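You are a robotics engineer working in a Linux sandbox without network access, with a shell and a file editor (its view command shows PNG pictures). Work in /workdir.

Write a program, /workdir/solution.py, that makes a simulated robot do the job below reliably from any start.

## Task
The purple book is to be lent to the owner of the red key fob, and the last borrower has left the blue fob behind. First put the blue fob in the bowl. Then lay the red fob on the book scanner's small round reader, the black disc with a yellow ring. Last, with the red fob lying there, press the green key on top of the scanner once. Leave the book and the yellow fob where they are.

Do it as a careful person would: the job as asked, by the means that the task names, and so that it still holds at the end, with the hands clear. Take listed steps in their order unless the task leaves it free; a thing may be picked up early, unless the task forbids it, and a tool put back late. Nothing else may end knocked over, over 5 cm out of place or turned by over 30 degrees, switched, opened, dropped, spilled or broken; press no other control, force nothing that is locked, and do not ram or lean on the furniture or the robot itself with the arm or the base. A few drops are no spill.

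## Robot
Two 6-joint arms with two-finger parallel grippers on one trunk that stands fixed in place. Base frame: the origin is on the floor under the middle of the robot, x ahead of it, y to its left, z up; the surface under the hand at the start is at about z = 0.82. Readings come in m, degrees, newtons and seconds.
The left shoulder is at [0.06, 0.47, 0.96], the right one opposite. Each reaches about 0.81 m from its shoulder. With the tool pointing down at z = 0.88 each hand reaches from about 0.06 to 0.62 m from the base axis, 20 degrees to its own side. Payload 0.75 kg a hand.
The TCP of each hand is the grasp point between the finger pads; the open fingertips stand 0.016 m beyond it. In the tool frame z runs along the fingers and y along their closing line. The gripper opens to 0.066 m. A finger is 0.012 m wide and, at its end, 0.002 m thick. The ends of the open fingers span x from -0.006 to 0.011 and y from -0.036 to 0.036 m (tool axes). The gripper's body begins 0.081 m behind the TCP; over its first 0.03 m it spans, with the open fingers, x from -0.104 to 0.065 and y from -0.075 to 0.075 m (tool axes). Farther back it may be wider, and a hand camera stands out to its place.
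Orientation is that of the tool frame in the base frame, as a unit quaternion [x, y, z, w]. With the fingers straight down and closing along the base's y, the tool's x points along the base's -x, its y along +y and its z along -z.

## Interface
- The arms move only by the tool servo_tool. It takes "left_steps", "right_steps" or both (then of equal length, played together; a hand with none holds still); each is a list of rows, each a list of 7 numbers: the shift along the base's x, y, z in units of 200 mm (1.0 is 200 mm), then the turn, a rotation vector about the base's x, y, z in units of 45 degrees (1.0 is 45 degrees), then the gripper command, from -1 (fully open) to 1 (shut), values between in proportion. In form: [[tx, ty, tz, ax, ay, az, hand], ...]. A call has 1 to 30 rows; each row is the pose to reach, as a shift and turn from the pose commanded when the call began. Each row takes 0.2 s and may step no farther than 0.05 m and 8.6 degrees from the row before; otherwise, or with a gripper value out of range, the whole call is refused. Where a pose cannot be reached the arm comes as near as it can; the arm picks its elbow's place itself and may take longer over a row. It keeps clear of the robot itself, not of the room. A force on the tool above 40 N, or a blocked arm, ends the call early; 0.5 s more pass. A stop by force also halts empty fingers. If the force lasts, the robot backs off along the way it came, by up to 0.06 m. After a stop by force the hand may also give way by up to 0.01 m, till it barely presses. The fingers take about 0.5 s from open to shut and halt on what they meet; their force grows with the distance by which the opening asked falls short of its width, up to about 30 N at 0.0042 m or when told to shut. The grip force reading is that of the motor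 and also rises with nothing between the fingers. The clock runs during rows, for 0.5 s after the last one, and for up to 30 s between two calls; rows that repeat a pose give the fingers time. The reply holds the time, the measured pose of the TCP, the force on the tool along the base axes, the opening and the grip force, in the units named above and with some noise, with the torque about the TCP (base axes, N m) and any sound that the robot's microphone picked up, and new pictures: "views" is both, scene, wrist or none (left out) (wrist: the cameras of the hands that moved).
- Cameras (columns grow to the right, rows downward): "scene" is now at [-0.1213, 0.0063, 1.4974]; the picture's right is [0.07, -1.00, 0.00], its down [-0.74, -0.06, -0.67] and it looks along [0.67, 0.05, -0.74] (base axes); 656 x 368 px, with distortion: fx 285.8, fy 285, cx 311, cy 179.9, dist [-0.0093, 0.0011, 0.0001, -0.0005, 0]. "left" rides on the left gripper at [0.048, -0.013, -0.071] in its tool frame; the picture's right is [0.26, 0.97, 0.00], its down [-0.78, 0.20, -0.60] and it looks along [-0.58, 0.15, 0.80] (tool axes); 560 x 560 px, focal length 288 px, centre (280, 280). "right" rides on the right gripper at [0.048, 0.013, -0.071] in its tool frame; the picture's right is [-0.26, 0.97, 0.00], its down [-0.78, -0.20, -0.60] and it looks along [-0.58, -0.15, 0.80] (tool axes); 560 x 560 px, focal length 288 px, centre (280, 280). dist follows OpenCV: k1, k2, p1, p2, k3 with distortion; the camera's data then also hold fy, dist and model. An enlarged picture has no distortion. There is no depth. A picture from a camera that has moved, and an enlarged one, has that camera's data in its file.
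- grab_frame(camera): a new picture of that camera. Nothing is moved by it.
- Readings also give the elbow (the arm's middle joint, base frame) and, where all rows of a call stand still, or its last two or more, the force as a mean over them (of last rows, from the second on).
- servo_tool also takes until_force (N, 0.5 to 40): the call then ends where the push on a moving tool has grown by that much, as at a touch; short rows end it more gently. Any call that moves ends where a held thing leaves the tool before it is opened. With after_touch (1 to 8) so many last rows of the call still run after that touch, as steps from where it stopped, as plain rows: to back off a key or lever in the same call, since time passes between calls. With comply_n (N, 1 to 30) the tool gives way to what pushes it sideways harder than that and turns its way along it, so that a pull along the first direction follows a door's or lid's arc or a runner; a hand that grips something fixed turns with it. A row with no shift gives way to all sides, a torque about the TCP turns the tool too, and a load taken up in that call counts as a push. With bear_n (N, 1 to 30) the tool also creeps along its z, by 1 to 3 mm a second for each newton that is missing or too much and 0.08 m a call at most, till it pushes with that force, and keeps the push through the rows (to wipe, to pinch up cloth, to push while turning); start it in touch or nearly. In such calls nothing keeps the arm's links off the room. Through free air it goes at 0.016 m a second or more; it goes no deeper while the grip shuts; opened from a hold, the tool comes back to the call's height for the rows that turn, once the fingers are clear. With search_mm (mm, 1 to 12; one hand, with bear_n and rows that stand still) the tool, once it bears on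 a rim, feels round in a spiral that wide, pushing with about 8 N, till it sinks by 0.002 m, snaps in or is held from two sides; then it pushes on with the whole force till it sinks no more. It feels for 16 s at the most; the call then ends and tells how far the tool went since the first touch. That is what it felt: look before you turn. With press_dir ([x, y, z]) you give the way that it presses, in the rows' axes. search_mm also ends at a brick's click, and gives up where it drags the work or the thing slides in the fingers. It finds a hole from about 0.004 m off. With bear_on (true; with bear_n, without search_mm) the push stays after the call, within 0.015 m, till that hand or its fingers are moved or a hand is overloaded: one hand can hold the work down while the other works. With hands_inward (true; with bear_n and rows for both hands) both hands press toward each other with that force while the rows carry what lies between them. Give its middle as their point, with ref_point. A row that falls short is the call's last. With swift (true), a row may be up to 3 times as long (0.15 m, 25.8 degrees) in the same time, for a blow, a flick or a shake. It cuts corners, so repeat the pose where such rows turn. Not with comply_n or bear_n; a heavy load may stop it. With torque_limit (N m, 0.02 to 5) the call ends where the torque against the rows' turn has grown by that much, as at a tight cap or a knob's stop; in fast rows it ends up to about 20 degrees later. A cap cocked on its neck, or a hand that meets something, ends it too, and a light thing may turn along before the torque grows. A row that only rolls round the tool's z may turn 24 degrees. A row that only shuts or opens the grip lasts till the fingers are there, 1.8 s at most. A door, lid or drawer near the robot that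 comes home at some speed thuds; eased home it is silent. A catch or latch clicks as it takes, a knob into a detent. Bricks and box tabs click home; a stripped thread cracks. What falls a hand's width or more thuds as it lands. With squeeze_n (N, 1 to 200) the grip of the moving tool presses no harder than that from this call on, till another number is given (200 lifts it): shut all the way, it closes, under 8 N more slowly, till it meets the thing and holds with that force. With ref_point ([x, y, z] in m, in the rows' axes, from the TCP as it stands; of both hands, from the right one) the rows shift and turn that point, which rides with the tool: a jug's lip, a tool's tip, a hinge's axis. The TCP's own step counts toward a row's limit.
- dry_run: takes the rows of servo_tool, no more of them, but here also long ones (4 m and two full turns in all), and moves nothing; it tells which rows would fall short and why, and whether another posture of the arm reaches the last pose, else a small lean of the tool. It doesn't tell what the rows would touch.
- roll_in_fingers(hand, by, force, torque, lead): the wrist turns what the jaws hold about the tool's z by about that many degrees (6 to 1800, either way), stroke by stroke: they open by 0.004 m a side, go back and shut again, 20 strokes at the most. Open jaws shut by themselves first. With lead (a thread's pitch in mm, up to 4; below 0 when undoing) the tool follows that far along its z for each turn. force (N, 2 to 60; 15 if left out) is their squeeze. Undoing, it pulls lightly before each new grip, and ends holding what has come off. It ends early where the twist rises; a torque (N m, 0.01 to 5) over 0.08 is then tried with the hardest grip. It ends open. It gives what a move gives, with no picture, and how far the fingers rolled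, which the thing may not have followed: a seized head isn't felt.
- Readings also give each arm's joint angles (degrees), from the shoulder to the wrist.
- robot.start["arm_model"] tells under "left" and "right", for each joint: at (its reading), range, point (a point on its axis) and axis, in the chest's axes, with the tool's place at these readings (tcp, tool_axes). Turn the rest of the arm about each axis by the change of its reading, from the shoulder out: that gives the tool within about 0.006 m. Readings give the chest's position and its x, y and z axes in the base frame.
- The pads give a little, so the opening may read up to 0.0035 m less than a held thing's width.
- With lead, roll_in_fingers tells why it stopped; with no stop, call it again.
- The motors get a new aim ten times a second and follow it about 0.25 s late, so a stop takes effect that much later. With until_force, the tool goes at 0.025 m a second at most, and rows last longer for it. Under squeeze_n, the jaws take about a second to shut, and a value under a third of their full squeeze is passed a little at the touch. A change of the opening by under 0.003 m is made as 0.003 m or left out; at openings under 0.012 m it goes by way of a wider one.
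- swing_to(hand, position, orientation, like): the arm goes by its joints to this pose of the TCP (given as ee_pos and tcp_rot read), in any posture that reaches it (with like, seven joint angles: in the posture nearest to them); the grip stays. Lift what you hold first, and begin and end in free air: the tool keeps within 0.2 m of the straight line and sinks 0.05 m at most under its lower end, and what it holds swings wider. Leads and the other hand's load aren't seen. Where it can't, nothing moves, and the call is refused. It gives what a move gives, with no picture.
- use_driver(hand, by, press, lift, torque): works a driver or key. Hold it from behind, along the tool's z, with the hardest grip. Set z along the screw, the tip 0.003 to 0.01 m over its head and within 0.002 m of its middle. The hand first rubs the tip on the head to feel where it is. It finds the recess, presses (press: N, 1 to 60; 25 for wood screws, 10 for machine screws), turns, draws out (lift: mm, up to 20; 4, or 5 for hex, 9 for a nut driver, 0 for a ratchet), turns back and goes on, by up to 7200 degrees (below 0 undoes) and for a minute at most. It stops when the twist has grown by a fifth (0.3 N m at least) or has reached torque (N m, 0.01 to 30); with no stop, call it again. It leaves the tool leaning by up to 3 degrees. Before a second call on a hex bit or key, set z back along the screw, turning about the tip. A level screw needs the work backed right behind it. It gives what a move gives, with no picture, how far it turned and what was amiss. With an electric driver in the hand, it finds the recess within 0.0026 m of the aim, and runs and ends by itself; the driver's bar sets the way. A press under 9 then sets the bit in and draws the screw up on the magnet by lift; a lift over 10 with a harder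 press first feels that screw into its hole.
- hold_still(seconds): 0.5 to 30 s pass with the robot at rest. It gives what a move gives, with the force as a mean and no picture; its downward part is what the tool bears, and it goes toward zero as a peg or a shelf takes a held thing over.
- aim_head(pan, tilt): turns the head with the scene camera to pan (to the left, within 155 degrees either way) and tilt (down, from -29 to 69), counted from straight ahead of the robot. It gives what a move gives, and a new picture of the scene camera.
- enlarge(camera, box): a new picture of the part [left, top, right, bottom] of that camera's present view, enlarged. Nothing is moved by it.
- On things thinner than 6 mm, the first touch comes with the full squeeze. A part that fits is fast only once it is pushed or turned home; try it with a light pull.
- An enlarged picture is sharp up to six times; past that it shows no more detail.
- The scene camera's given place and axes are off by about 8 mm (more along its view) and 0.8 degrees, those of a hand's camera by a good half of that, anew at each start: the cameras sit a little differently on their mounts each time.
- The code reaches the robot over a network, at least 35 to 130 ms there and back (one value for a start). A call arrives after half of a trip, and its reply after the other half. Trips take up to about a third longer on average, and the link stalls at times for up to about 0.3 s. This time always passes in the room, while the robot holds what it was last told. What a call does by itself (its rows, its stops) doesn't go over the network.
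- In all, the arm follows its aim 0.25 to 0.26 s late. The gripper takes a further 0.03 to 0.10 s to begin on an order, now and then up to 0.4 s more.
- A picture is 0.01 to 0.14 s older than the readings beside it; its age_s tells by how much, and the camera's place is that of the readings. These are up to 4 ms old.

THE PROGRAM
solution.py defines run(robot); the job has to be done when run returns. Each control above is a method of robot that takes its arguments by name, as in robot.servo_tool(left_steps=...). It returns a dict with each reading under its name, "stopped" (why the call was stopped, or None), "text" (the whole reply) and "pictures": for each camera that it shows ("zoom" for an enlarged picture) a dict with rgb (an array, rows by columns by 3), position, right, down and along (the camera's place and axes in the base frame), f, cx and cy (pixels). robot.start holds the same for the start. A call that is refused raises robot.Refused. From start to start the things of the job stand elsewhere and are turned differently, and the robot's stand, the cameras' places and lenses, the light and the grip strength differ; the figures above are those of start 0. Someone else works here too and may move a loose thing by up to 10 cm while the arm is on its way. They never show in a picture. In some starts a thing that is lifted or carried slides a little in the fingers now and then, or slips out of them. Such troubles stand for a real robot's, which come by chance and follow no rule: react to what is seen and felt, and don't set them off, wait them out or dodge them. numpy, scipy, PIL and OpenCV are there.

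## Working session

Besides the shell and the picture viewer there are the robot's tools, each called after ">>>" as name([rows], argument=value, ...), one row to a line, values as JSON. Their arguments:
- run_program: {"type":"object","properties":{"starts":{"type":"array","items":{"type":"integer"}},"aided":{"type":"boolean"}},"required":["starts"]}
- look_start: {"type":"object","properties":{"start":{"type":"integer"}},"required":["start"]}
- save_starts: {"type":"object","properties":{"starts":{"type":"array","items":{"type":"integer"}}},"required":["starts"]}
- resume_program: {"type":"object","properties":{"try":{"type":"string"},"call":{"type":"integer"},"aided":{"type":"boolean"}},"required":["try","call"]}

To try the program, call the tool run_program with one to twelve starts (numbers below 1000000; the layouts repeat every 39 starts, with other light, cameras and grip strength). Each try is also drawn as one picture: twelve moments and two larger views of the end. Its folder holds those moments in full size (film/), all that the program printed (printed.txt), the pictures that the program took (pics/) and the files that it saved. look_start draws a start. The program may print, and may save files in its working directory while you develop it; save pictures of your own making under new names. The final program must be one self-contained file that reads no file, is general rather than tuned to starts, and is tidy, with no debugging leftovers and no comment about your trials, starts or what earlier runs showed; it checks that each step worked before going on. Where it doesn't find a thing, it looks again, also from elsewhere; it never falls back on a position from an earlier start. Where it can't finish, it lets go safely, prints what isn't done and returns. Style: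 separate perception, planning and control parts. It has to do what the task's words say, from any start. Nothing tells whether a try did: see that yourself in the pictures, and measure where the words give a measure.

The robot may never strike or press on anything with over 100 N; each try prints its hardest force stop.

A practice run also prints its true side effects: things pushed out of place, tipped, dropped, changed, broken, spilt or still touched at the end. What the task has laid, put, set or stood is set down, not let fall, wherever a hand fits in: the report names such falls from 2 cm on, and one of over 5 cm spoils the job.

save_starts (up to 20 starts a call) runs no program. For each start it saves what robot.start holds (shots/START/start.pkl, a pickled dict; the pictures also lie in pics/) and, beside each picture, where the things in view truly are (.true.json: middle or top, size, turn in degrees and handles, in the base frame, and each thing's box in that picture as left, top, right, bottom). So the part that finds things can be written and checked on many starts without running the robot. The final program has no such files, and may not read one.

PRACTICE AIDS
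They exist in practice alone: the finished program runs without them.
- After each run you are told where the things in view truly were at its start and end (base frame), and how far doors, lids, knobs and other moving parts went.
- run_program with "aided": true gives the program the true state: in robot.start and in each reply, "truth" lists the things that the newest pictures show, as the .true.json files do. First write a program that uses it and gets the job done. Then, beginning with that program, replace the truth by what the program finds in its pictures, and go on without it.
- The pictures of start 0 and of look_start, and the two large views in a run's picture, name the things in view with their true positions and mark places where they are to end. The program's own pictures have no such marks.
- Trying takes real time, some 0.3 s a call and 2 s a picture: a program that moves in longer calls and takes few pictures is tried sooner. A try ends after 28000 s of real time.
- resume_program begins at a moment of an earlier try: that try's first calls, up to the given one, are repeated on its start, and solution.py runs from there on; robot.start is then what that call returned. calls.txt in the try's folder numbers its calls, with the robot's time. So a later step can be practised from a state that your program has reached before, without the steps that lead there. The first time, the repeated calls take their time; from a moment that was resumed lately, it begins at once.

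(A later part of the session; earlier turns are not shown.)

```bash
cd /workdir; cat dev/harness.py dev/inject.py dev/summ.py dev/looks.py; ls runs/014_start24; cat runs/014_start24/printed.txt; sed -n 1,200p runs/014_start24/trace.txt | cut -c1-220 | head -150
```

```text
# ===== development harness =====
import pickle as _pk, traceback as _tb
np.set_printoptions(suppress=True,precision=4,linewidth=220)
_LOG=[]
class _Spy:
    def __init__(s,r): s._r=r;s.start=r.start;s.Refused=r.Refused
    def __getattr__(s,n):
        f=getattr(s._r,n)
        def g(**k):
            r=f(**k);r2=dict(r);r2['call']=n;_LOG.append(r2)
            ex=[l for l in r['text'].split('\n') if not l.startswith(('left_','right_','chest','head','clock')) and 'joints allow' not in l and 'times; it has' not in l]
            if ex or r.get('stopped'): _P('   !!',len(_LOG),n,r.get('stopped'),ex,loud=True)
            return r
        return g
_F=open('trace.txt','w')
def _P(*a,loud=False):
    print(*a,file=_F);_F.flush()
    if loud: print(*a)
_send=Arm.send
def _s(self,commands,**o):
    try: _send(self,commands,**o)
    finally:
        _LOG[-1]['cmd']=(self.side,self.command.copy(),self.joints,self.sag.copy())
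        if 'views' not in o: _P('  ',len(_LOG),self.side[0],self.reading['clock'],'tip',self.tip,'q',np.round(self.joints).astype(int),'dq',np.round(self.joints-self.command,1),'F',self.read('contact_force'),'w',self.read('width'),self.read('finger_force'))
Arm.send=_s
_look=Arm.look
def _l(self):
    v=_look(self);_LOG[-1]['mount']=self.camera_shift.copy();_LOG[-1]['roll']=self.camera_roll;_P(' look',len(_LOG),self.side,'tip',self.tip,'mount',np.round(self.camera_shift*1e3,1),round(self.camera_roll,2));return v
Arm.look=_l
def _wrap(cls,name,fmt):
    f=getattr(cls,name)
    def g(self,*a,**k):
        if fmt is None: _P('>>',name,*[x if not hasattr(x,'side') else x.side for x in a if getattr(x,'ndim',0)<2 and not isinstance(x,Shape)],*[x.name for x in a if isinstance(x,Shape)])
        r=f(self,*a,**k)
        if fmt: _P(fmt(self,a,r))
        return r
    setattr(cls,name,g)
for _n in('survey','pick_up','release','put_blue_in_bowl','lay_red_on_reader','press_key','travel'): _wrap(Job,_n,None)
for _n in('touch_down','press','move'): _wrap(Arm,_n,None)
_wrap(Job,'sight',lambda s,a,r:f"   sight {a[1].name}: "+('None' if r is None else f"{r.top} yaw {r.yaw:.0f} sup {r.support:.2f}"))
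_wrap(Desk,'take_in',lambda s,a,r:f"   map {len(_LOG)} "+'; '.join(f"{k.name} {v.top} {v.yaw:.0f} {v.support:.2f}" for k,v in s.things.items()))
_ba=best_approach
def best_approach(*a,**k):
    r=_ba(*a,**k);_P('   plan',r);return r
_run=run
def run(robot):
    pics=robot.start.setdefault('pictures',{})
    for c in('scene','left','right'):
        if c not in pics: pics[c]=robot.grab_frame(camera=c)['pictures'][c]
    try: _run(_Spy(robot))
    except Exception: _tb.print_exc();raise
    finally: _pk.dump(_LOG,open('log.pkl','wb'))


# ===== recovery test: let the fob go once, part way through a chosen carrying move =====
_send2=Arm.send;_ST={'n':0,'done':False}
def _s2(self,commands,**o):
    if self.holding and not _ST['done'] and len(commands)>2:
        if 'rng' not in _ST:
            _ST['rng']=np.random.default_rng(int(abs(self.robot.start['left_ee_pos'][0])*1e5)+SEED);_ST['k']=_ST['rng'].choice(CHOICES)
        key=(_ST.get('fob'),_ST['n']);_ST['n']+=1
        if key==(('blue','red')[_ST['k']//10],_ST['k']%10):
            _ST['done']=True;m=max(1,int(len(commands)*_ST['rng'].uniform(*SHARE)))
            _send2(self,commands[:m]);_P('TEST DROP',key,self.tip,loud=True)
            self.opening=0.05;_send2(self,[self.command]*2);self.opening=0;_send2(self,[self.command]*6)
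    _send2(self,commands,**o)
Arm.send=_s2
_pu=Job.pick_up
def _pu2(self,shape,l):
    _ST['fob']=shape.colour;_ST['n']=0;return _pu(self,shape,l)
Job.pick_up=_pu2
import sys,re,numpy as np
def vec(t): return np.array([float(x) for x in t.replace(',',' ').split()])
for d in sys.argv[1:]:
    L=open(d+'/trace.txt').read().split('\n');out=[];mount={};sup={};minq3=999;maxF=0
    for i,l in enumerate(L):
        m=re.match(r' look \d+ (\w+) tip .* mount \[(.*)\] (.*)',l)
        if m: mount[m[1]]=(vec(m[2]).tolist(),float(m[3]))
        m=re.match(r'   sight (.*): \[.*sup (.*)',l)
        if m: sup[m[1]]=min(sup.get(m[1],1),float(m[2]))
        m=re.search(r' q \[(.*?)\] dq .* F \[(.*?)\]',l)
        if m and int(l.split()[0])>8: minq3=min(minq3,vec(m[1])[2]);maxF=max(maxF,np.linalg.norm(vec(m[2])))
        if l.startswith(('>> touch_down','>> press 0')):
            lev=float(l.split()[2]);zs=[];fs=[];ws=[]
            for k in L[i+1:]:
                if k.startswith('   !!'): continue
                m=re.search(r'tip \[(.*?)\] q.* F \[(.*?)\] w (\S+) (\S+)',k)
                if not m or (ws and abs(float(m[3])-ws[0])>0.004) or (zs and vec(m[1])[2]>zs[-1]+0.01): break
                zs.append(vec(m[1])[2]);fs.append(vec(m[2])[2]);ws.append(float(m[3]))
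            if zs: out.append(f"{'K' if 'press' in l else 'o' if ws[0]>0.046 else 'h'}:{(min(zs)-lev)*1e3:+.1f}/{max(fs):.0f}N/{len(zs)}"+(f"/w{float(m[3])*1e3:.0f}" if m and ws[0]>0.046 else ''))
    print(d.split('/')[-1],' '.join(out),'| R',*mount.get('right',''),'L',*mount.get('left',''),'| q3',minq3,'F',round(maxF),{k[:3]:v for k,v in sup.items()})
# montage of the wrist looks of a run whose call numbers are given
import pickle,sys,numpy as np,cv2
ims=[]
for a in sys.argv[1:]:
    run,calls=a.split(':');L=pickle.load(open(f'/workdir/runs/{run}/log.pkl','rb'))
    for c in calls.split(','):
        p=list(L[int(c)-1]['pictures'].values())[0]['rgb'].copy()
        if p.shape[0]==560: p=p[100:420,120:440]
        p=cv2.resize(p,(480,480),interpolation=cv2.INTER_CUBIC);cv2.putText(p,f'{run[-7:]} {c}',(5,20),0,.6,(255,0,255),2);ims.append(p)
while len(ims)%4: ims.append(ims[0]*0)
cv2.imwrite('/tmp/m.png',np.vstack([np.hstack(ims[i:i+4]) for i in range(0,len(ims),4)])[...,::-1])
calls.txt
film
film.png
log.pkl
pics
printed.txt
solution.py
trace.txt
TEST DROP ('blue', 1) [0.4345 0.038  0.92  ]
Setback: the fob slipped out of the fingers
Setback: the fob slipped out of the fingers
Setback: the fob slipped out of the fingers
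Setback: the fob slipped out of the fingers
Setback: the fob slipped out of the fingers
Setback: the fingers missed the fob
Setback: the fingers missed the fob
Setback: the fingers missed the fob
Setback: the fingers missed the fob
Setback: the fingers missed the fob
Setback: the fob slipped out of the fingers
Setback: the fingers missed the fob
Setback: the fingers missed the fob
Setback: the fob slipped out of the fingers
Not done: put the blue fob in the bowl.
Not done: lay the red fob on the reader.
Not done: press the green key.
>> survey
   1 l 0.9 tip [0.2624 0.1288 1.1484] q [ 60  13  53   0 115  59] dq [-0.   0.   0.2 -0.  -0.2 -0. ] F [5.5, -10.5, 11.7] w 0.066 0.1
>> travel left [0.3  0.42 1.1 ]
   3 l 8.9 tip [0.2974 0.4224 1.1051] q [  23  -31  109  -14   89 -138] dq [ 0.2  1.5 -1.9 -0.2  2.6  0.1] F [6.8, -4.9, 9.2] w 0.066 0.1
   4 r 9.8 tip [ 0.3024 -0.4695  1.1424] q [  0 -19  91   0 109   0] dq [ 0.1  0.  -0.   0.   0.1 -0. ] F [-0.9, 0.3, -1.0] w 0.066 0.0
>> travel right [ 0.32 -0.42  1.1 ]
   6 r 15.6 tip [ 0.3186 -0.4197  1.1006] q [  23  -26  107  -15   88 -128] dq [-0.4  1.3 -1.   0.8  1.1 -0.5] F [9.7, 3.4, 6.7] w 0.066 0.1
   map 8 reader [0.4303 0.0431 0.835 ] 87 0.89; green key [0.5179 0.2133 0.94  ] -170 0.93; bowl [ 0.5171 -0.086   0.888 ] 97 1.00; blue fob [0.4285 0.0436 0.844 ] 176 1.00; red fob [ 0.3003 -0.0321  0.829 ] -146 1.00; y
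>> put_blue_in_bowl
   plan Approach(heading=0, lean=20, opening=0.041600000000000005, cost=np.float64(0.711289630036848), forward=-0.0025, lift=0.0, slant=(0.0, 0.0, 0.0))
>> pick_up 20 blue fob
   plan Approach(heading=np.float64(366.24443496357117), lean=30, opening=np.float64(0.0519951006636291), cost=np.float64(2.0418505329084136), forward=-0.0025, lift=0.0, slant=(np.float64(-0.0), np.float64(0.0), np.float
>> travel right [0.426  0.0433 0.925 ]
   9 r 23.7 tip [0.4223 0.0438 0.9134] q [  63   50   40  -25   75 -120] dq [-0.1  0.9 -1.1  0.8  1.7 -0.5] F [-8.2, -17.3, -0.6] w 0.066 0.1
 look 10 right tip [0.4222 0.044  0.9133] mount [-0.6 -3.9  1.9] 0.5
   sight reader: [0.4363 0.0394 0.8356] yaw 62 sup 1.00
   sight blue fob: [0.4357 0.0398 0.8456] yaw 177 sup 1.00
   plan Approach(heading=np.float64(367.0701333416174), lean=30, opening=np.float64(0.0519951006636291), cost=np.float64(1.9221884610356326), forward=-0.0025, lift=0.0, slant=(np.float64(-0.0), np.float64(0.0), np.float6
>> move [0.4332 0.0394 0.8951] 0.003
   11 r 26.6 tip [0.4327 0.0384 0.8867] q [  61   49   47  -26   68 -120] dq [-0.1  3.2 -1.3  1.5  1.5 -1.3] F [15.6, 29.5, -1.2] w 0.052 0.1
   12 r 27.6 tip [0.4342 0.0386 0.8951] q [  62   49   47  -26   68 -119] dq [-0.3  3.1 -0.4  1.3  1.1 -1.2] F [0.4, -0.5, -7.7] w 0.052 0.0
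 look 13 right tip [0.4342 0.0389 0.8955] mount [-0.6 -3.9  1.9] 0.5
   sight blue fob: [0.437  0.04   0.8445] yaw 177 sup 1.00
>> move [0.4345 0.0397 0.864 ] 0.003
   14 r 29.7 tip [0.4335 0.0414 0.8736] q [  62   50   50  -27   64 -117] dq [-0.2  0.4 -1.   1.1  1.5 -1.1] F [1.7, 2.7, 5.5] w 0.052 0.0
   15 r 30.7 tip [0.4314 0.0401 0.8615] q [  62   50   50  -27   63 -117] dq [ 0.   0.1 -0.2  0.9  0.9 -0.2] F [-1.3, -1.8, 4.7] w 0.052 0.0
   16 r 31.7 tip [0.4351 0.0383 0.8599] q [  61   51   50  -27   64 -118] dq [-0.   0.4 -0.1  1.1  1.1 -0.8] F [-10.3, -17.8, 0.9] w 0.052 0.1
 look 17 right tip [0.4353 0.0383 0.86  ] mount [-0.6 -3.9  1.9] 0.5
   sight blue fob: [0.438  0.039  0.8428] yaw 178 sup 0.99
>> move [0.4355 0.0387 0.8513] 0.003
   18 r 33.6 tip [0.4345 0.0396 0.8517] q [  61   51   51  -27   62 -116] dq [-0.   0.2 -0.6  1.   1.2 -1.2] F [2.5, 3.4, 5.1] w 0.052 0.0
 look 19 right tip [0.4343 0.0395 0.8514] mount [-0.6 -3.9  1.9] 0.5
   sight blue fob: [0.4378 0.0383 0.8429] yaw 179 sup 0.99
>> move [0.4353 0.038  0.8414]
   20 r 35.5 tip [0.4338 0.0393 0.8409] q [  61   52   52  -27   61 -115] dq [-0.   0.1 -0.3  1.3  0.8 -1.2] F [1.8, 5.2, 6.2] w 0.052 0.1
>> touch_down 0.8374169663391628
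   21 r 36.5 tip [0.4341 0.0392 0.8385] q [  61   52   52  -27   60 -115] dq [-0.1  0.1 -0.3  1.4  0.8 -1.3] F [1.1, 4.0, 5.6] w 0.052 0.1
   22 r 37.5 tip [0.4341 0.0393 0.8364] q [  61   52   52  -28   60 -115] dq [-0.   0.2 -0.6  1.3  1.1 -1.3] F [0.4, 3.0, 6.4] w 0.052 0.0
   23 r 38.5 tip [0.4343 0.0396 0.8363] q [  61   52   52  -28   60 -115] dq [-0.   0.  -0.6  1.4  1.1 -1.4] F [-0.1, 2.8, 8.5] w 0.0515 0.1
   24 r 39.5 tip [0.4343 0.0398 0.8363] q [  61   52   52  -28   60 -115] dq [-0.  -0.1 -0.8  1.5  1.4 -1.6] F [-2.5, -1.6, 9.5] w 0.0512 0.0
   25 r 40.6 tip [0.4343 0.0397 0.8363] q [  61   52   52  -28   60 -115] dq [ 0.   0.2 -0.4  1.1  0.8 -1.1] F [-0.6, 2.9, 7.7] w 0.0512 0.0
   26 r 43.4 tip [0.4333 0.0403 0.836 ] q [  62   52   52  -28   60 -115] dq [ 0.2  0.3 -0.5  0.9  0.9 -0.9] F [-8.7, -14.5, 2.9] w 0.033 7.7
   27 r 44.4 tip [0.4333 0.0403 0.836 ] q [  62   52   52  -28   60 -115] dq [ 0.1  0.2 -0.4  1.1  0.8 -1. ] F [-8.5, -13.0, 3.5] w 0.033 7.0
>> move [0.4333 0.0403 0.871 ]
   28 r 45.8 tip [0.4342 0.0384 0.8611] q [  61   51   48  -27   65 -117] dq [ 0.   3.   0.1  1.   0.6 -0.6] F [-0.6, 0.7, -8.1] w 0.033 7.5
   plan Approach(heading=-10, lean=30, opening=0.043000000000000003, cost=np.float64(0.7948530323283061), forward=0.006, lift=0.0, slant=(0.0, 0.0, 0.0))
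>> travel right [ 0.529  -0.0907  0.918 ]
   29 r 47.3 tip [0.4345 0.038  0.92  ] q [  61   49   41  -25   74 -122] dq [ 0.   2.8  0.5  0.9  0.4 -0.5] F [0.6, 1.8, -7.0] w 0.033 6.6
TEST DROP ('blue', 1) [0.4345 0.038  0.92  ]
   30 r 48.5 tip [0.4351 0.0387 0.9272] q [  61   50   39  -25   75 -122] dq [-0.   2.9 -1.1  1.   1.5 -0.7] F [-3.5, -6.2, -6.7] w 0.0499 0.1
   31 r 53.2 tip [0.436  0.038  0.9318] q [  61   49   39  -25   75 -122] dq [-0.   2.5 -1.1  0.8  1.6 -0.7] F [-1.7, -3.6, -4.0] w 0.0 6.4
>> survey
   32 r 54.6 tip [0.438  0.0368 0.9911] q [  62   45   37  -26   77 -122] dq [-0.2  3.7 -1.3  0.9  1.8 -0.6] F [1.5, 1.2, -7.5] w 0.0099 0.0
   33 r 56.6 tip [0.4381 0.0368 0.9969] q [  62   45   37  -27   77 -122] dq [-0.1  3.4 -1.7  0.8  2.  -0.7] F [-0.2, -2.3, -7.1] w 0.066 0.1
>> travel right [ 0.32 -0.42  1.1 ]
   34 r 61.4 tip [ 0.3153 -0.4225  1.1032] q [  23  -29  108  -16   86 -127] dq [-0.1  1.4 -0.8  0.6  0.7 -0.5] F [8.6, 5.3, 3.9] w 0.066 0.1
   map 36 reader [0.4305 0.0437 0.835 ] 148 0.71; green key [0.5178 0.2136 0.94  ] -171 0.90; bowl [ 0.5171 -0.0858  0.888 ] 88 1.00; blue fob [0.4331 0.0541 0.844 ] -183 1.00; red fob [ 0.3004 -0.0318  0.829 ] -146 1.00
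>> put_blue_in_bowl
   plan Approach(heading=0, lean=20, opening=0.041600000000000005, cost=np.float64(0.7140990375770202), forward=-0.0025, lift=0.0, slant=(0.0, 0.0, 0.0))
>> pick_up 20 blue fob
   plan Approach(heading=np.float64(17.036608476299875), lean=30, opening=np.float64(0.05310642299039431), cost=np.float64(2.7289499631695584), forward=-0.0025, lift=0.0, slant=(np.float64(-0.0), np.float64(0.0), np.floa
>> travel right [0.4307 0.0533 0.925 ]
   37 r 69.1 tip [0.4281 0.0535 0.9162] q [  62   48   44  -22   68 -131] dq [-0.1  0.3  0.1  0.6  0.9 -0.2] F [-13.6, -26.3, -4.2] w 0.066 0.1
 look 38 right tip [0.4282 0.0537 0.9163] mount [-0.4 -3.8  1.8] 0.5
   sight reader: [0.4354 0.0398 0.8363] yaw 147 sup 0.75
   sight blue fob: [0.4397 0.0497 0.8443] yaw 174 sup 1.00
   plan Approach(heading=np.float64(373.84618814871635), lean=30, opening=np.float64(0.05310642299039431), cost=np.float64(2.9754780556017795), forward=-0.0025, lift=0.0, slant=(np.float64(-0.0), np.float64(0.0), np.floa
>> move [0.4373 0.0491 0.8938] 0.003
   39 r 71.8 tip [0.4374 0.0493 0.8934] q [  61   50   46  -24   65 -127] dq [ 0.1  0.6 -1.1  1.1  1.5 -0.8] F [-2.1, -2.6, 2.9] w 0.0549 0.1
 look 40 right tip [0.4376 0.0494 0.8926] mount [-0.4 -3.8  1.8] 0.5
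   sight blue fob: [0.4411 0.0497 0.8438] yaw 174 sup 1.00
>> move [0.4387 0.0491 0.8633] 0.003
   41 r 73.9 tip [0.4376 0.049  0.8641] q [  61   51   49  -25   61 -125] dq [ 0.2  0.4 -0.9  1.1  1.5 -0.9] F [1.5, 3.3, 4.4] w 0.0549 0.0
 look 42 right tip [0.4377 0.0488 0.8637] mount [-0.4 -3.8  1.8] 0.5
   sight blue fob: [0.4419 0.0487 0.843 ] yaw 174 sup 0.97
>> move [0.4394 0.0481 0.8515] 0.003
   43 r 75.8 tip [0.44   0.0477 0.8513] q [  61   51   50  -25   59 -124] dq [ 0.1  0.5 -1.   1.   1.6 -1. ] F [1.6, 4.6, 4.8] w 0.0549 0.1
 look 44 right tip [0.4401 0.0475 0.8509] mount [-0.4 -3.8  1.8] 0.5
   sight blue fob: [0.4423 0.0483 0.8429] yaw 174 sup 0.96
>> move [0.4398 0.0477 0.8414]
   45 r 77.7 tip [0.4399 0.0475 0.8405] q [  61   52   51  -26   58 -123] dq [ 0.1  0.6 -1.   0.9  1.7 -1.1] F [1.5, 5.2, 5.0] w 0.0549 0.0
>> touch_down 0.8374479619211475
   46 r 78.8 tip [0.44   0.0469 0.8368] q [  60   52   52  -25   57 -123] dq [-0.   0.3 -0.4  1.3  1.1 -1.2] F [1.9, 5.5, 4.8] w 0.0549 0.0
   47 r 79.8 tip [0.4399 0.0467 0.8351] q [  60   52   52  -25   57 -123] dq [-0.   0.2 -0.3  1.3  1.1 -1.2] F [-1.8, -1.5, 5.3] w 0.0549 0.0
   48 r 81.3 tip [0.4403 0.0469 0.8341] q [  60   52   52  -26   57 -123] dq [-0.   0.2 -0.5  1.3  1.3 -1.2] F [0.8, 3.2, 6.6] w 0.052 0.1
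   49 r 82.3 tip [0.4403 0.0469 0.834 ] q [  61   52   52  -26   57 -123] dq [ 0.   0.1 -0.7  1.2  1.6 -1.3] F [-8.3, -12.2, 7.1] w 0.0523 0.2
   50 r 83.3 tip [0.4403 0.0467 0.8341] q [  61   52   52  -26   57 -123] dq [ 0.   0.5 -0.6  1.1  1.3 -1.1] F [-11.2, -20.3, 2.4] w 0.052 0.0
   51 r 89.5 tip [0.4401 0.0485 0.8342] q [  61   52   52  -26   57 -123] dq [ 0.1  0.6 -0.8  0.9  1.1 -1.1] F [5.6, 13.0, 7.0] w 0.0481 7.5
   52 r 90.5 tip [0.4401 0.0485 0.8342] q [  61   52   52  -26   57 -123] dq [ 0.1  0.6 -0.8  0.9  1.1 -1.1] F [3.6, 11.8, 5.8] w 0.0481 7.4
>> move [0.4401 0.0485 0.8692]
   53 r 92.3 tip [0.4405 0.0484 0.8615] q [  61   51   48  -24   61 -125] dq [-0.   3.1 -0.5  0.8  1.1 -0.8] F [5.4, 9.8, -5.6] w 0.0309 0.1
   plan Approach(heading=0, lean=30, opening=0.0409, cost=np.float64(0.7899145771705794), forward=0.006, lift=0.0, slant=(0.0, 0.0, 0.0))
>> travel right [ 0.528  -0.0896  0.918 ]
   54 r 95.6 tip [ 0.528  -0.0912  0.9193] q [  46   37   64  -25   60 -125] dq [ 0.1  2.8 -0.7  0.9  1.2 -1. ] F [18.6, 19.5, 0.6] w 0.0 15.3
>> survey
   55 r 97.0 tip [ 0.5295 -0.0928  0.9903] q [  46   36   52  -23   71 -130] dq [-0.   3.2 -0.7  0.7  1.2 -0.5] F [0.4, 0.4, -8.2] w 0.0099 0.0
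   56 r 98.6 tip [ 0.5297 -0.0929  0.9944] q [  46   36   51  -23   72 -130] dq [-0.   3.2 -1.5  0.6  1.9 -0.5] F [-1.2, -1.1, -6.6] w 0.0658 0.1
>> travel right [ 0.32 -0.42  1.1 ]
   57 r 102.8 tip [ 0.3164 -0.4235  1.1043] q [  23  -28  108  -16   86 -128] dq [-0.4  1.3 -0.6  0.8  0.6 -0.7] F [8.2, 4.4, 4.7] w 0.0658 0.1
   map 59 reader [0.4305 0.0437 0.835 ] 148 0.71; green key [0.5178 0.2136 0.94  ] -171 0.90; bowl [ 0.5171 -0.0857  0.888 ] 86 1.00; blue fob [0.4331 0.0541 0.844 ] -183 0.99; red fob [ 0.3004 -0.0319  0.829 ] -146 1.00
>> put_blue_in_bowl
   plan Approach(heading=0, lean=20, opening=0.041600000000000005, cost=np.float64(0.7127212501242712), forward=-0.0025, lift=0.0, slant=(0.0, 0.0, 0.0))
>> pick_up 20 blue fob
   plan Approach(heading=np.float64(16.90025684649089), lean=30, opening=np.float64(0.05310642299039431), cost=np.float64(2.7395528126409543), forward=-0.0025, lift=0.0, slant=(np.float64(-0.0), np.float64(0.0), np.float
>> travel right [0.4308 0.0534 0.925 ]
   60 r 110.7 tip [0.4286 0.0549 0.9152] q [  62   49   43  -23   69 -130] dq [-0.2  0.8 -0.6  0.4  1.1 -0.1] F [-12.6, -25.9, -3.5] w 0.0658 0.0
 look 61 right tip [0.4282 0.0552 0.9152] mount [-0.5 -3.9  2. ] 0.5
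   sight reader: [0.4352 0.04   0.8357] yaw 146 sup 0.75
   sight blue fob: [0.4395 0.0499 0.8444] yaw 175 sup 1.00
   plan Approach(heading=np.float64(374.50332486472223), lean=30, opening=np.float64(0.05310642299039431), cost=np.float64(2.9052346520249266), forward=-0.0025, lift=0.0, slant=(np.float64(-0.0), np.float64(0.0), np.floa
>> move [0.437  0.0492 0.8939] 0.003
   62 r 113.6 tip [0.4355 0.0478 0.8895] q [  61   49   47  -23   64 -127] dq [-0.   0.8 -0.6  1.   1.2 -0.7] F [-4.6, -7.2, 1.3] w 0.0546 0.1
   63 r 114.6 tip [0.4376 0.0493 0.8957] q [  61   49   46  -24   65 -128] dq [-0.   0.8 -0.4  1.1  1.2 -1. ] F [-12.3, -22.4, -3.1] w 0.0546 0.0
 look 64 right tip [0.4377 0.0494 0.8958] mount [-0.5 -3.9  2. ] 0.5
   sight blue fob: [0.4409 0.0497 0.8439] yaw 174 sup 1.00
>> move [0.4385 0.0491 0.8634] 0.003
   65 r 116.7 tip [0.4383 0.0498 0.8651] q [  61   51   49  -25   61 -125] dq [-0.   0.8 -1.4  1.   1.8 -0.9] F [2.6, 3.5, 4.9] w 0.0546 0.0
 look 66 right tip [0.4382 0.0496 0.8646] mount [-0.5 -3.9  2. ] 0.5
   sight blue fob: [0.4418 0.0487 0.8429] yaw 175 sup 1.00
>> move [0.4394 0.0481 0.8514] 0.003
   67 r 118.5 tip [0.4379 0.0486 0.852 ] q [  61   51   52  -25   58 -125] dq [ 0.   0.4 -0.8  1.2  1.4 -1.2] F [1.8, 4.0, 5.1] w 0.0546 0.0
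 look 68 right tip [0.4379 0.0484 0.8516] mount [-0.5 -3.9  2. ] 0.5
   sight blue fob: [0.4421 0.0482 0.8426] yaw 175 sup 0.97
>> move [0.4397 0.0476 0.8411]
   69 r 120.4 tip [0.4386 0.0481 0.8403] q [  61   52   52  -25   57 -124] dq [ 0.1  0.4 -0.7  1.1  1.2 -0.9] F [0.5, 1.7, 4.8] w 0.0546 0.1
>> touch_down 0.8371369951548991
   70 r 121.4 tip [0.439  0.048  0.8387] q [  61   52   52  -26   57 -123] dq [ 0.1  0.3 -0.6  1.   1.2 -0.9] F [2.6, 4.5, 5.3] w 0.0546 0.0
   71 r 122.4 tip [0.4389 0.0481 0.8358] q [  61   52   52  -26   57 -123] dq [ 0.1  0.4 -0.6  1.   1.2 -0.9] F [0.9, 3.1, 5.7] w 0.0546 0.1
   72 r 123.4 tip [0.4389 0.0481 0.8341] q [  61   52   53  -26   56 -123] dq [ 0.1  0.3 -0.7  1.   1.2 -1. ] F [0.7, 3.8, 5.6] w 0.0549 0.0
   73 r 124.9 tip [0.4393 0.0482 0.834 ] q [  61   52   52  -26   56 -123] dq [ 0.1  0.2 -0.9  0.7  1.6 -0.8] F [-6.0, -6.4, 7.4] w 0.0523 1.8
   74 r 126.0 tip [0.4393 0.0483 0.8339] q [  61   52   53  -26   56 -123] dq [ 0.1 -0.  -0.9  0.9  1.6 -1.1] F [-4.7, -3.1, 11.1] w 0.0525 1.7
   75 r 127.0 tip [0.4393 0.0483 0.8339] q [  61   52   53  -26   56 -123] dq [ 0.1  0.3 -0.6  0.7  1.1 -0.7] F [-0.4, 3.8, 9.3] w 0.0525 1.1
   76 r 133.2 tip [0.4399 0.0475 0.8339] q [  61   52   53  -26   56 -123] dq [ 0.1  0.2 -0.2  0.4  0.8 -0.8] F [3.9, 11.7, 9.8] w 0.0499 7.8
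   77 r 134.2 tip [0.4399 0.0475 0.8339] q [  61   52   53  -26   56 -123] dq [ 0.1  0.1 -0.   0.4  0.6 -0.7] F [3.0, 10.7, 9.1] w 0.0499 7.1
>> move [0.4399 0.0475 0.8689]
   78 r 135.7 tip [0.4396 0.0462 0.8602] q [  60   51   50  -24   61 -126] dq [-0.1  3.  -0.   1.   0.9 -0.6] F [1.2, 3.1, -7.9] w 0.0361 0.0
   plan Approach(heading=0, lean=30, opening=0.0461, cost=np.float64(2.140364693409799), forward=0.006, lift=0.005, slant=(0.0, 0.0, 0.0))
>> travel right [ 0.5279 -0.0894  0.918 ]
   79 r 139.1 tip [ 0.5282 -0.0895  0.9209] q [  47   37   63  -25   60 -125] dq [ 0.1  2.8 -0.7  0.8  1.2 -0.8] F [14.8, 15.6, -1.2] w 0.0005 0.1
>> survey
   80 r 140.5 tip [ 0.5297 -0.0919  0.9915] q [  46   36   52  -24   72 -130] dq [-0.   2.9 -0.1  0.5  1.1 -0.2] F [0.8, -0.5, -9.2] w 0.0104 0.0
   81 r 142.3 tip [ 0.5291 -0.0911  0.9943] q [  47   36   52  -23   71 -130] dq [ 0.   2.6 -0.1  0.6  1.  -0.4] F [-0.3, -0.7, -7.5] w 0.0658 0.1
>> travel right [ 0.32 -0.42  1.1 ]
   82 r 146.6 tip [ 0.3174 -0.4215  1.108 ] q [  23  -28  107  -16   87 -128] dq [-0.4  1.4 -1.1  0.8  1.  -0.7] F [10.1, 5.4, 5.0] w 0.0658 0.1
   map 84 reader [0.4305 0.0437 0.835 ] 148 0.71; green key [0.5178 0.2136 0.94  ] -170 0.90; bowl [ 0.5171 -0.0858  0.888 ] 88 1.00; blue fob [0.4331 0.0541 0.844 ] -183 0.99; red fob [ 0.3004 -0.0318  0.829 ] -146 1.00
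>> put_blue_in_bowl
   plan Approach(heading=0, lean=20, opening=0.041600000000000005, cost=np.float64(0.71182063793691), forward=-0.0025, lift=0.0, slant=(0.0, 0.0, 0.0))
>> pick_up 20 blue fob
   plan Approach(heading=np.float64(17.000083937782932), lean=30, opening=np.float64(0.05310642299039431), cost=np.float64(2.7305458284952064), forward=-0.0025, lift=0.0, slant=(np.float64(-0.0), np.float64(0.0), np.floa
>> travel right [0.4308 0.0533 0.925 ]
```

```bash
cd /workdir; python3 dev/summ.py runs/009* runs/011* runs/014* 2>&1 | cut -c1-200
```

```text
009_start10 o:+2.3/12N/4/w32 h:-2.6/12N/6 o:+0.8/12N/4/w32 h:+2.0/6N/3 K:-2.4/13N/6 | R [-5.4, -3.6, -1.6] 0.74 L [0.6, -1.0, 3.6] 0.55 | q3 42.0 F 32 {'rea': 0.65, 'blu': 0.85, 'bow': 0.6, 'red': 0.8
009_start11 o:-1.5/11N/5/w32 o:-2.7/12N/5/w32 h:+0.8/7N/3 K:-2.5/14N/4 | R [2.0, -1.4, -0.2] 0.78 L [-7.6, 2.0, 1.2] 0.56 | q3 42.0 F 35 {'rea': 0.65, 'blu': 0.93, 'bow': 0.72, 'red': 0.9, 'gre': 0.88
009_start12 o:-2.6/10N/5/w32 o:-1.2/13N/4/w32 h:-3.2/10N/6 K:-2.4/11N/4 | R [1.4, -1.8, 1.6] 0.71 L [2.8, 0.4, -2.4] 0.53 | q3 47.0 F 27 {'rea': 0.67, 'blu': 0.89, 'bow': 0.71, 'red': 0.88, 'gre': 0.8
009_start13 o:-3.3/11N/5/w33 h:-2.9/10N/6 o:+0.2/12N/4/w32 h:-0.5/9N/5 K:-2.8/12N/4 | R [0.2, 1.6, -7.6] 0.79 L [2.4, 2.2, -1.6] 0.58 | q3 40.0 F 33 {'rea': 0.57, 'blu': 0.93, 'bow': 0.72, 'red': 0.82
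009_start14 o:-1.8/12N/4/w32 h:-4.1/12N/7 o:+0.9/12N/4/w32 h:-2.8/9N/5 K:-1.1/11N/3 | R [0.4, 2.0, 4.6] 0.75 L [6.8, -1.2, -5.0] 0.51 | q3 41.0 F 31 {'rea': 0.6, 'blu': 0.92, 'bow': 0.69, 'red': 0.86,
009_start15 o:-2.2/13N/5/w32 h:-4.4/12N/7 o:+1.9/14N/4/w32 h:-3.5/12N/6 K:-2.0/11N/4 | R [1.4, -9.2, 2.6] 0.75 L [-6.4, 2.2, 3.2] 0.64 | q3 49.0 F 25 {'rea': 0.64, 'blu': 0.88, 'bow': 0.67, 'red': 0.8
009_start4 o:-0.3/9N/4/w32 h:-2.4/9N/7 o:-3.1/23N/6/w32 h:-3.5/10N/6 K:-2.6/12N/4 | R [3.2, -1.4, -3.4] 0.71 L [5.2, 4.0, -1.6] 0.61 | q3 55.0 F 27 {'rea': 0.61, 'blu': 0.88, 'bow': 0.75, 'red': 0.85,
009_start5 o:+4.1/14N/5/w32 o:+0.0/7N/4/w32 h:-0.9/-1N/3 K:-1.7/10N/3 | R [-3.6, 4.2, 3.6] 0.55 L [3.8, 0.4, -8.8] 0.68 | q3 35.0 F 34 {'rea': 0.57, 'blu': 0.93, 'bow': 0.64, 'red': 0.82, 'gre': 0.89}
009_start6 o:-1.3/13N/5/w32 h:-3.5/12N/6 o:-2.5/20N/6/w32 h:-3.4/11N/6 K:-1.7/10N/4 | R [-6.2, -3.6, 3.2] 0.78 L [-4.6, -3.6, 0.8] 0.59 | q3 44.0 F 28 {'rea': 0.57, 'blu': 0.85, 'bow': 0.58, 'red': 0.
009_start7 o:-1.6/9N/5/w32 h:-3.7/8N/7 o:-2.3/13N/5/w32 h:-1.4/-1N/3 K:-2.0/13N/4 | R [-6.2, 0.6, -0.8] 0.73 L [-5.2, 2.2, 0.4] 0.48 | q3 37.0 F 31 {'rea': 0.62, 'blu': 0.9, 'bow': 0.68, 'red': 0.85, 
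009_start8 o:-1.6/9N/4/w32 | R [-5.0, -2.0, 5.2] 0.67 L | q3 42.0 F 36 {'rea': 1, 'blu': 0.89}
009_start9 o:-1.8/12N/5/w32 h:-3.9/8N/6 o:-1.7/12N/6/w32 o:-0.0/12N/4/w32 h:+2.1/-1N/3 K:-1.6/10N/4 | R [-0.8, -0.4, 3.6] 0.81 L [0.8, 1.6, 0.6] 0.53 | q3 43.0 F 28 {'rea': 0.75, 'blu': 0.86, 'bow': 0
011_start12 o:-3.3/8N/6/w33 h:+2.0/10N/7 o:-1.7/15N/5/w33 h:-0.1/7N/5 K:-1.8/10N/3 | R [1.7, -1.8, 2.0] 0.3 L [2.5, 0.3, -2.2] -0.8 | q3 34.0 F 32 {'rea': 0.6, 'blu': 0.89, 'bow': 0.74, 'red': 0.89, '
011_start16 o:-0.4/10N/5/w33 h:+4.9/12N/5 o:+0.3/13N/4/w33 h:+0.5/9N/5 K:-2.3/11N/4 | R [1.3, 1.9, -1.4] 0.7 L [-5.6, 3.8, 2.2] -0.9 | q3 39.0 F 31 {'rea': 0.56, 'blu': 0.85, 'bow': 0.74, 'red': 0.89,
011_start17 o:-0.2/11N/4/w33 h:+2.3/10N/6 o:-2.7/14N/5/w33 h:-0.0/10N/4 K:-0.5/5N/2 | R [1.9, -0.5, -4.7] 0.5 L [-0.6, 0.2, 3.8] -0.3 | q3 32.0 F 36 {'rea': 0.64, 'blu': 0.81, 'bow': 0.74, 'red': 0.92
011_start18 o:+1.0/14N/4/w33 h:+2.0/12N/6 o:+0.7/17N/4/w33 h:+0.3/8N/8 K:-1.6/12N/3 | R [1.3, 4.2, -2.9] 0.4 L [2.4, 8.7, -1.4] -0.4 | q3 41.0 F 34 {'rea': 0.51, 'blu': 0.86, 'bow': 0.74, 'red': 0.88,
011_start19 o:-1.6/14N/5/w33 h:+2.9/11N/6 o:-1.5/19N/5/w33 h:+0.5/11N/5 K:-2.3/10N/3 | R [1.8, -2.2, -0.6] 0.4 L [-0.5, -1.8, -1.3] -0.7 | q3 49.0 F 28 {'rea': 0.58, 'blu': 0.92, 'bow': 0.75, 'red': 0
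011_start20 o:-0.3/13N/5/w33 h:+7.4/12N/5 o:-2.7/12N/5/w33 h:+1.2/9N/4 K:-2.1/12N/4 | R [4.1, 3.4, -10.4] 0.4 L [-3.5, -5.4, 3.3] -0.7 | q3 39.0 F 35 {'rea': 0.57, 'blu': 0.99, 'bow': 0.72, 'red': 0.8
011_start21 o:-0.1/9N/6/w33 h:+4.5/11N/7 o:+0.6/12N/4/w33 h:+0.3/9N/5 K:-2.9/8N/2 | R [-3.2, -0.6, 3.9] 0.4 L [0.5, 5.5, -4.1] -0.8 | q3 39.0 F 33 {'rea': 0.44, 'blu': 0.9, 'bow': 0.67, 'red': 0.78, '
011_start22 o:+1.4/12N/4/w33 h:+3.1/9N/5 o:-1.4/15N/5/w33 h:+2.0/10N/4 K:-2.5/16N/4 | R [4.7, -0.5, 0.1] 0.2 L [-6.1, -3.1, 3.2] -1.0 | q3 42.0 F 34 {'rea': 0.6, 'blu': 0.85, 'bow': 0.74, 'red': 0.79,
011_start23 o:-0.6/8N/5/w33 h:+2.5/9N/6 o:-0.0/10N/4/w33 h:+0.2/8N/14 K:-2.0/14N/3 | R [0.4, 3.1, 0.4] 0.3 L [8.4, -0.1, -10.7] -0.3 | q3 28.0 F 34 {'rea': 0.56, 'blu': 0.96, 'bow': 0.69, 'red': 0.86,
011_start5 o:-1.7/9N/6/w33 h:+5.7/12N/12 o:-0.5/12N/4/w33 h:+3.9/9N/5 K:-1.8/10N/3 | R [-4.4, 3.5, 3.8] 0.8 L [3.8, 0.6, -8.5] -0.3 | q3 20.0 F 37 {'rea': 0.61, 'blu': 0.9, 'bow': 0.65, 'red': 0.79, '
011_start8 o:-2.1/9N/5/w33 h:+2.6/10N/7 o:-3.0/10N/5/w0 | R [-4.9, -2.7, 5.8] 0.4 L | q3 27.0 F 35 {'rea': 1, 'blu': 0.89, 'bow': 0.65, 'red': 0.89}
011_start9 o:-1.6/14N/5/w33 h:+4.0/13N/7 o:-1.9/14N/5/w33 h:+0.7/9N/5 K:-1.7/16N/4 | R [-0.4, -0.5, 3.9] 0.2 L [1.2, 1.7, 0.8] -0.7 | q3 40.0 F 30 {'rea': 0.56, 'blu': 0.88, 'bow': 0.74, 'red': 0.85, 
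014_start0 o:+0.1/14N/4/w33 o:-1.1/18N/5/w45 o:-1.5/19N/5/w33 h:+1.1/9N/5 K:-2.1/5N/3 | R [-3.8, 1.5, -4.8] 0.2 L [-6.5, -1.3, 11.6] -0.5 | q3 45.0 F 32 {'rea': 0.53, 'blu': 0.86, 'bow': 0.72, 'red': 
014_start1 o:-0.4/13N/4/w33 o:+1.4/13N/3/w33 h:+2.5/9N/7 o:+0.7/16N/4/w33 h:-0.7/12N/5 K:-1.7/9N/4 | R [4.5, 3.4, -4.7] 0.8 L [-3.6, 3.0, 7.9] 0.3 | q3 37.0 F 36 {'rea': 0.57, 'blu': 0.85, 'bow': 0.76
014_start10 o:+2.2/12N/4/w33 o:+4.7/15N/3/w35 o:-0.0/14N/4/w33 h:+1.7/10N/4 K:-2.6/15N/5 | R [-5.6, -3.6, -1.7] -0.3 L [0.5, -0.6, 3.4] -0.6 | q3 38.0 F 33 {'rea': 0.44, 'blu': 0.85, 'bow': 0.65, 'red
014_start13 o:-0.8/14N/5/w33 h:+3.1/10N/5 o:+0.1/11N/4/w33 o:+0.5/10N/4/w33 h:+1.1/8N/6 K:-1.7/13N/3 | R [0.6, 2.3, -7.4] 0.0 L [2.3, 1.8, -1.8] -0.7 | q3 40.0 F 29 {'rea': 0.43, 'bow': 0.68, 'blu': 0
014_start14 o:-2.2/11N/5/w33 o:+2.4/12N/3/w45 o:+2.1/14N/4/w39 o:+1.2/12N/3/w33 h:+0.3/12N/6 K:-1.2/13N/3 | R [1.2, 2.0, 4.8] 0.4 L [7.2, -1.7, -4.9] -0.7 | q3 36.0 F 33 {'rea': 0.65, 'blu': 0.88, 'bo
014_start2 o:-0.3/10N/6/w33 o:-1.3/10N/7/w42 o:-2.6/9N/6/w39 o:-1.4/8N/4/w35 h:+3.5/12N/7 o:+0.1/11N/4/w33 h:+0.4/10N/5 K:-1.9/9N/2 | R [-2.5, -1.8, -2.1] 0.2 L [-5.1, -4.3, -6.3] 0.0 | q3 37.0 F 35 {
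014_start24 o:-1.1/10N/5/w33 o:-3.4/7N/5/w48 o:-3.2/11N/6/w50 o:-3.4/10N/5/w48 o:-3.7/9N/7/w49 o:-2.8/12N/10 o:-4.0/7N/8 o:-3.2/13N/9 o:-3.6/9N/8 o:-3.5/12N/9 o:-4.1/12N/6/w48 o:-4.2/11N/9 o:-3.8/13N/
014_start25 h:+0.4/10N/4 h:+3.9/12N/4 h:+2.7/14N/7 o:-1.6/15N/4/w33 h:-0.0/9N/5 K:-1.4/13N/3 | R [-1.3, 3.5, 4.7] 0.6 L [-0.9, -3.4, -3.2] -0.3 | q3 43.0 F 33 {'rea': 0.58, 'blu': 0.86, 'bow': 0.75, '
014_start3 o:+1.1/12N/5/w33 h:+4.2/11N/4 h:+5.0/13N/4 o:+2.6/12N/3/w33 h:+1.5/9N/4 K:-1.8/9N/3 | R [1.2, -1.2, -1.9] 0.5 L [-1.1, -8.0, -1.8] -1.0 | q3 37.0 F 28 {'rea': 0.58, 'blu': 0.86, 'bow': 0.74
014_start4 o:-1.0/9N/4/w33 h:+2.5/9N/5 o:-1.0/17N/4/w33 h:-0.4/11N/5 K:-1.9/5N/2 | R [3.1, -1.2, -3.1] 0.6 L [5.2, 4.0, -1.5] -0.4 | q3 36.0 F 34 {'rea': 0.58, 'blu': 0.79, 'bow': 0.72, 'red': 0.88, '
014_start6 o:-1.5/15N/5/w33 o:+0.5/13N/5/w33 h:+3.2/9N/5 o:+0.1/16N/4/w33 h:-0.5/8N/4 K:-2.1/15N/3 | R [-6.3, -3.6, 4.4] 0.2 L [-4.6, -3.5, 0.7] -0.4 | q3 36.0 F 30 {'rea': 0.58, 'blu': 0.86, 'bow': 0
014_start7 o:-0.5/9N/4/w33 h:+3.0/11N/6 o:-2.3/11N/6/w33 o:-1.6/11N/5/w33 h:+0.3/9N/6 K:-2.2/8N/3 | R [-6.1, 0.6, -1.0] 0.5 L [-5.8, 2.1, -0.1] -1.0 | q3 36.0 F 31 {'rea': 0.54, 'blu': 0.86, 'bow': 0.
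```

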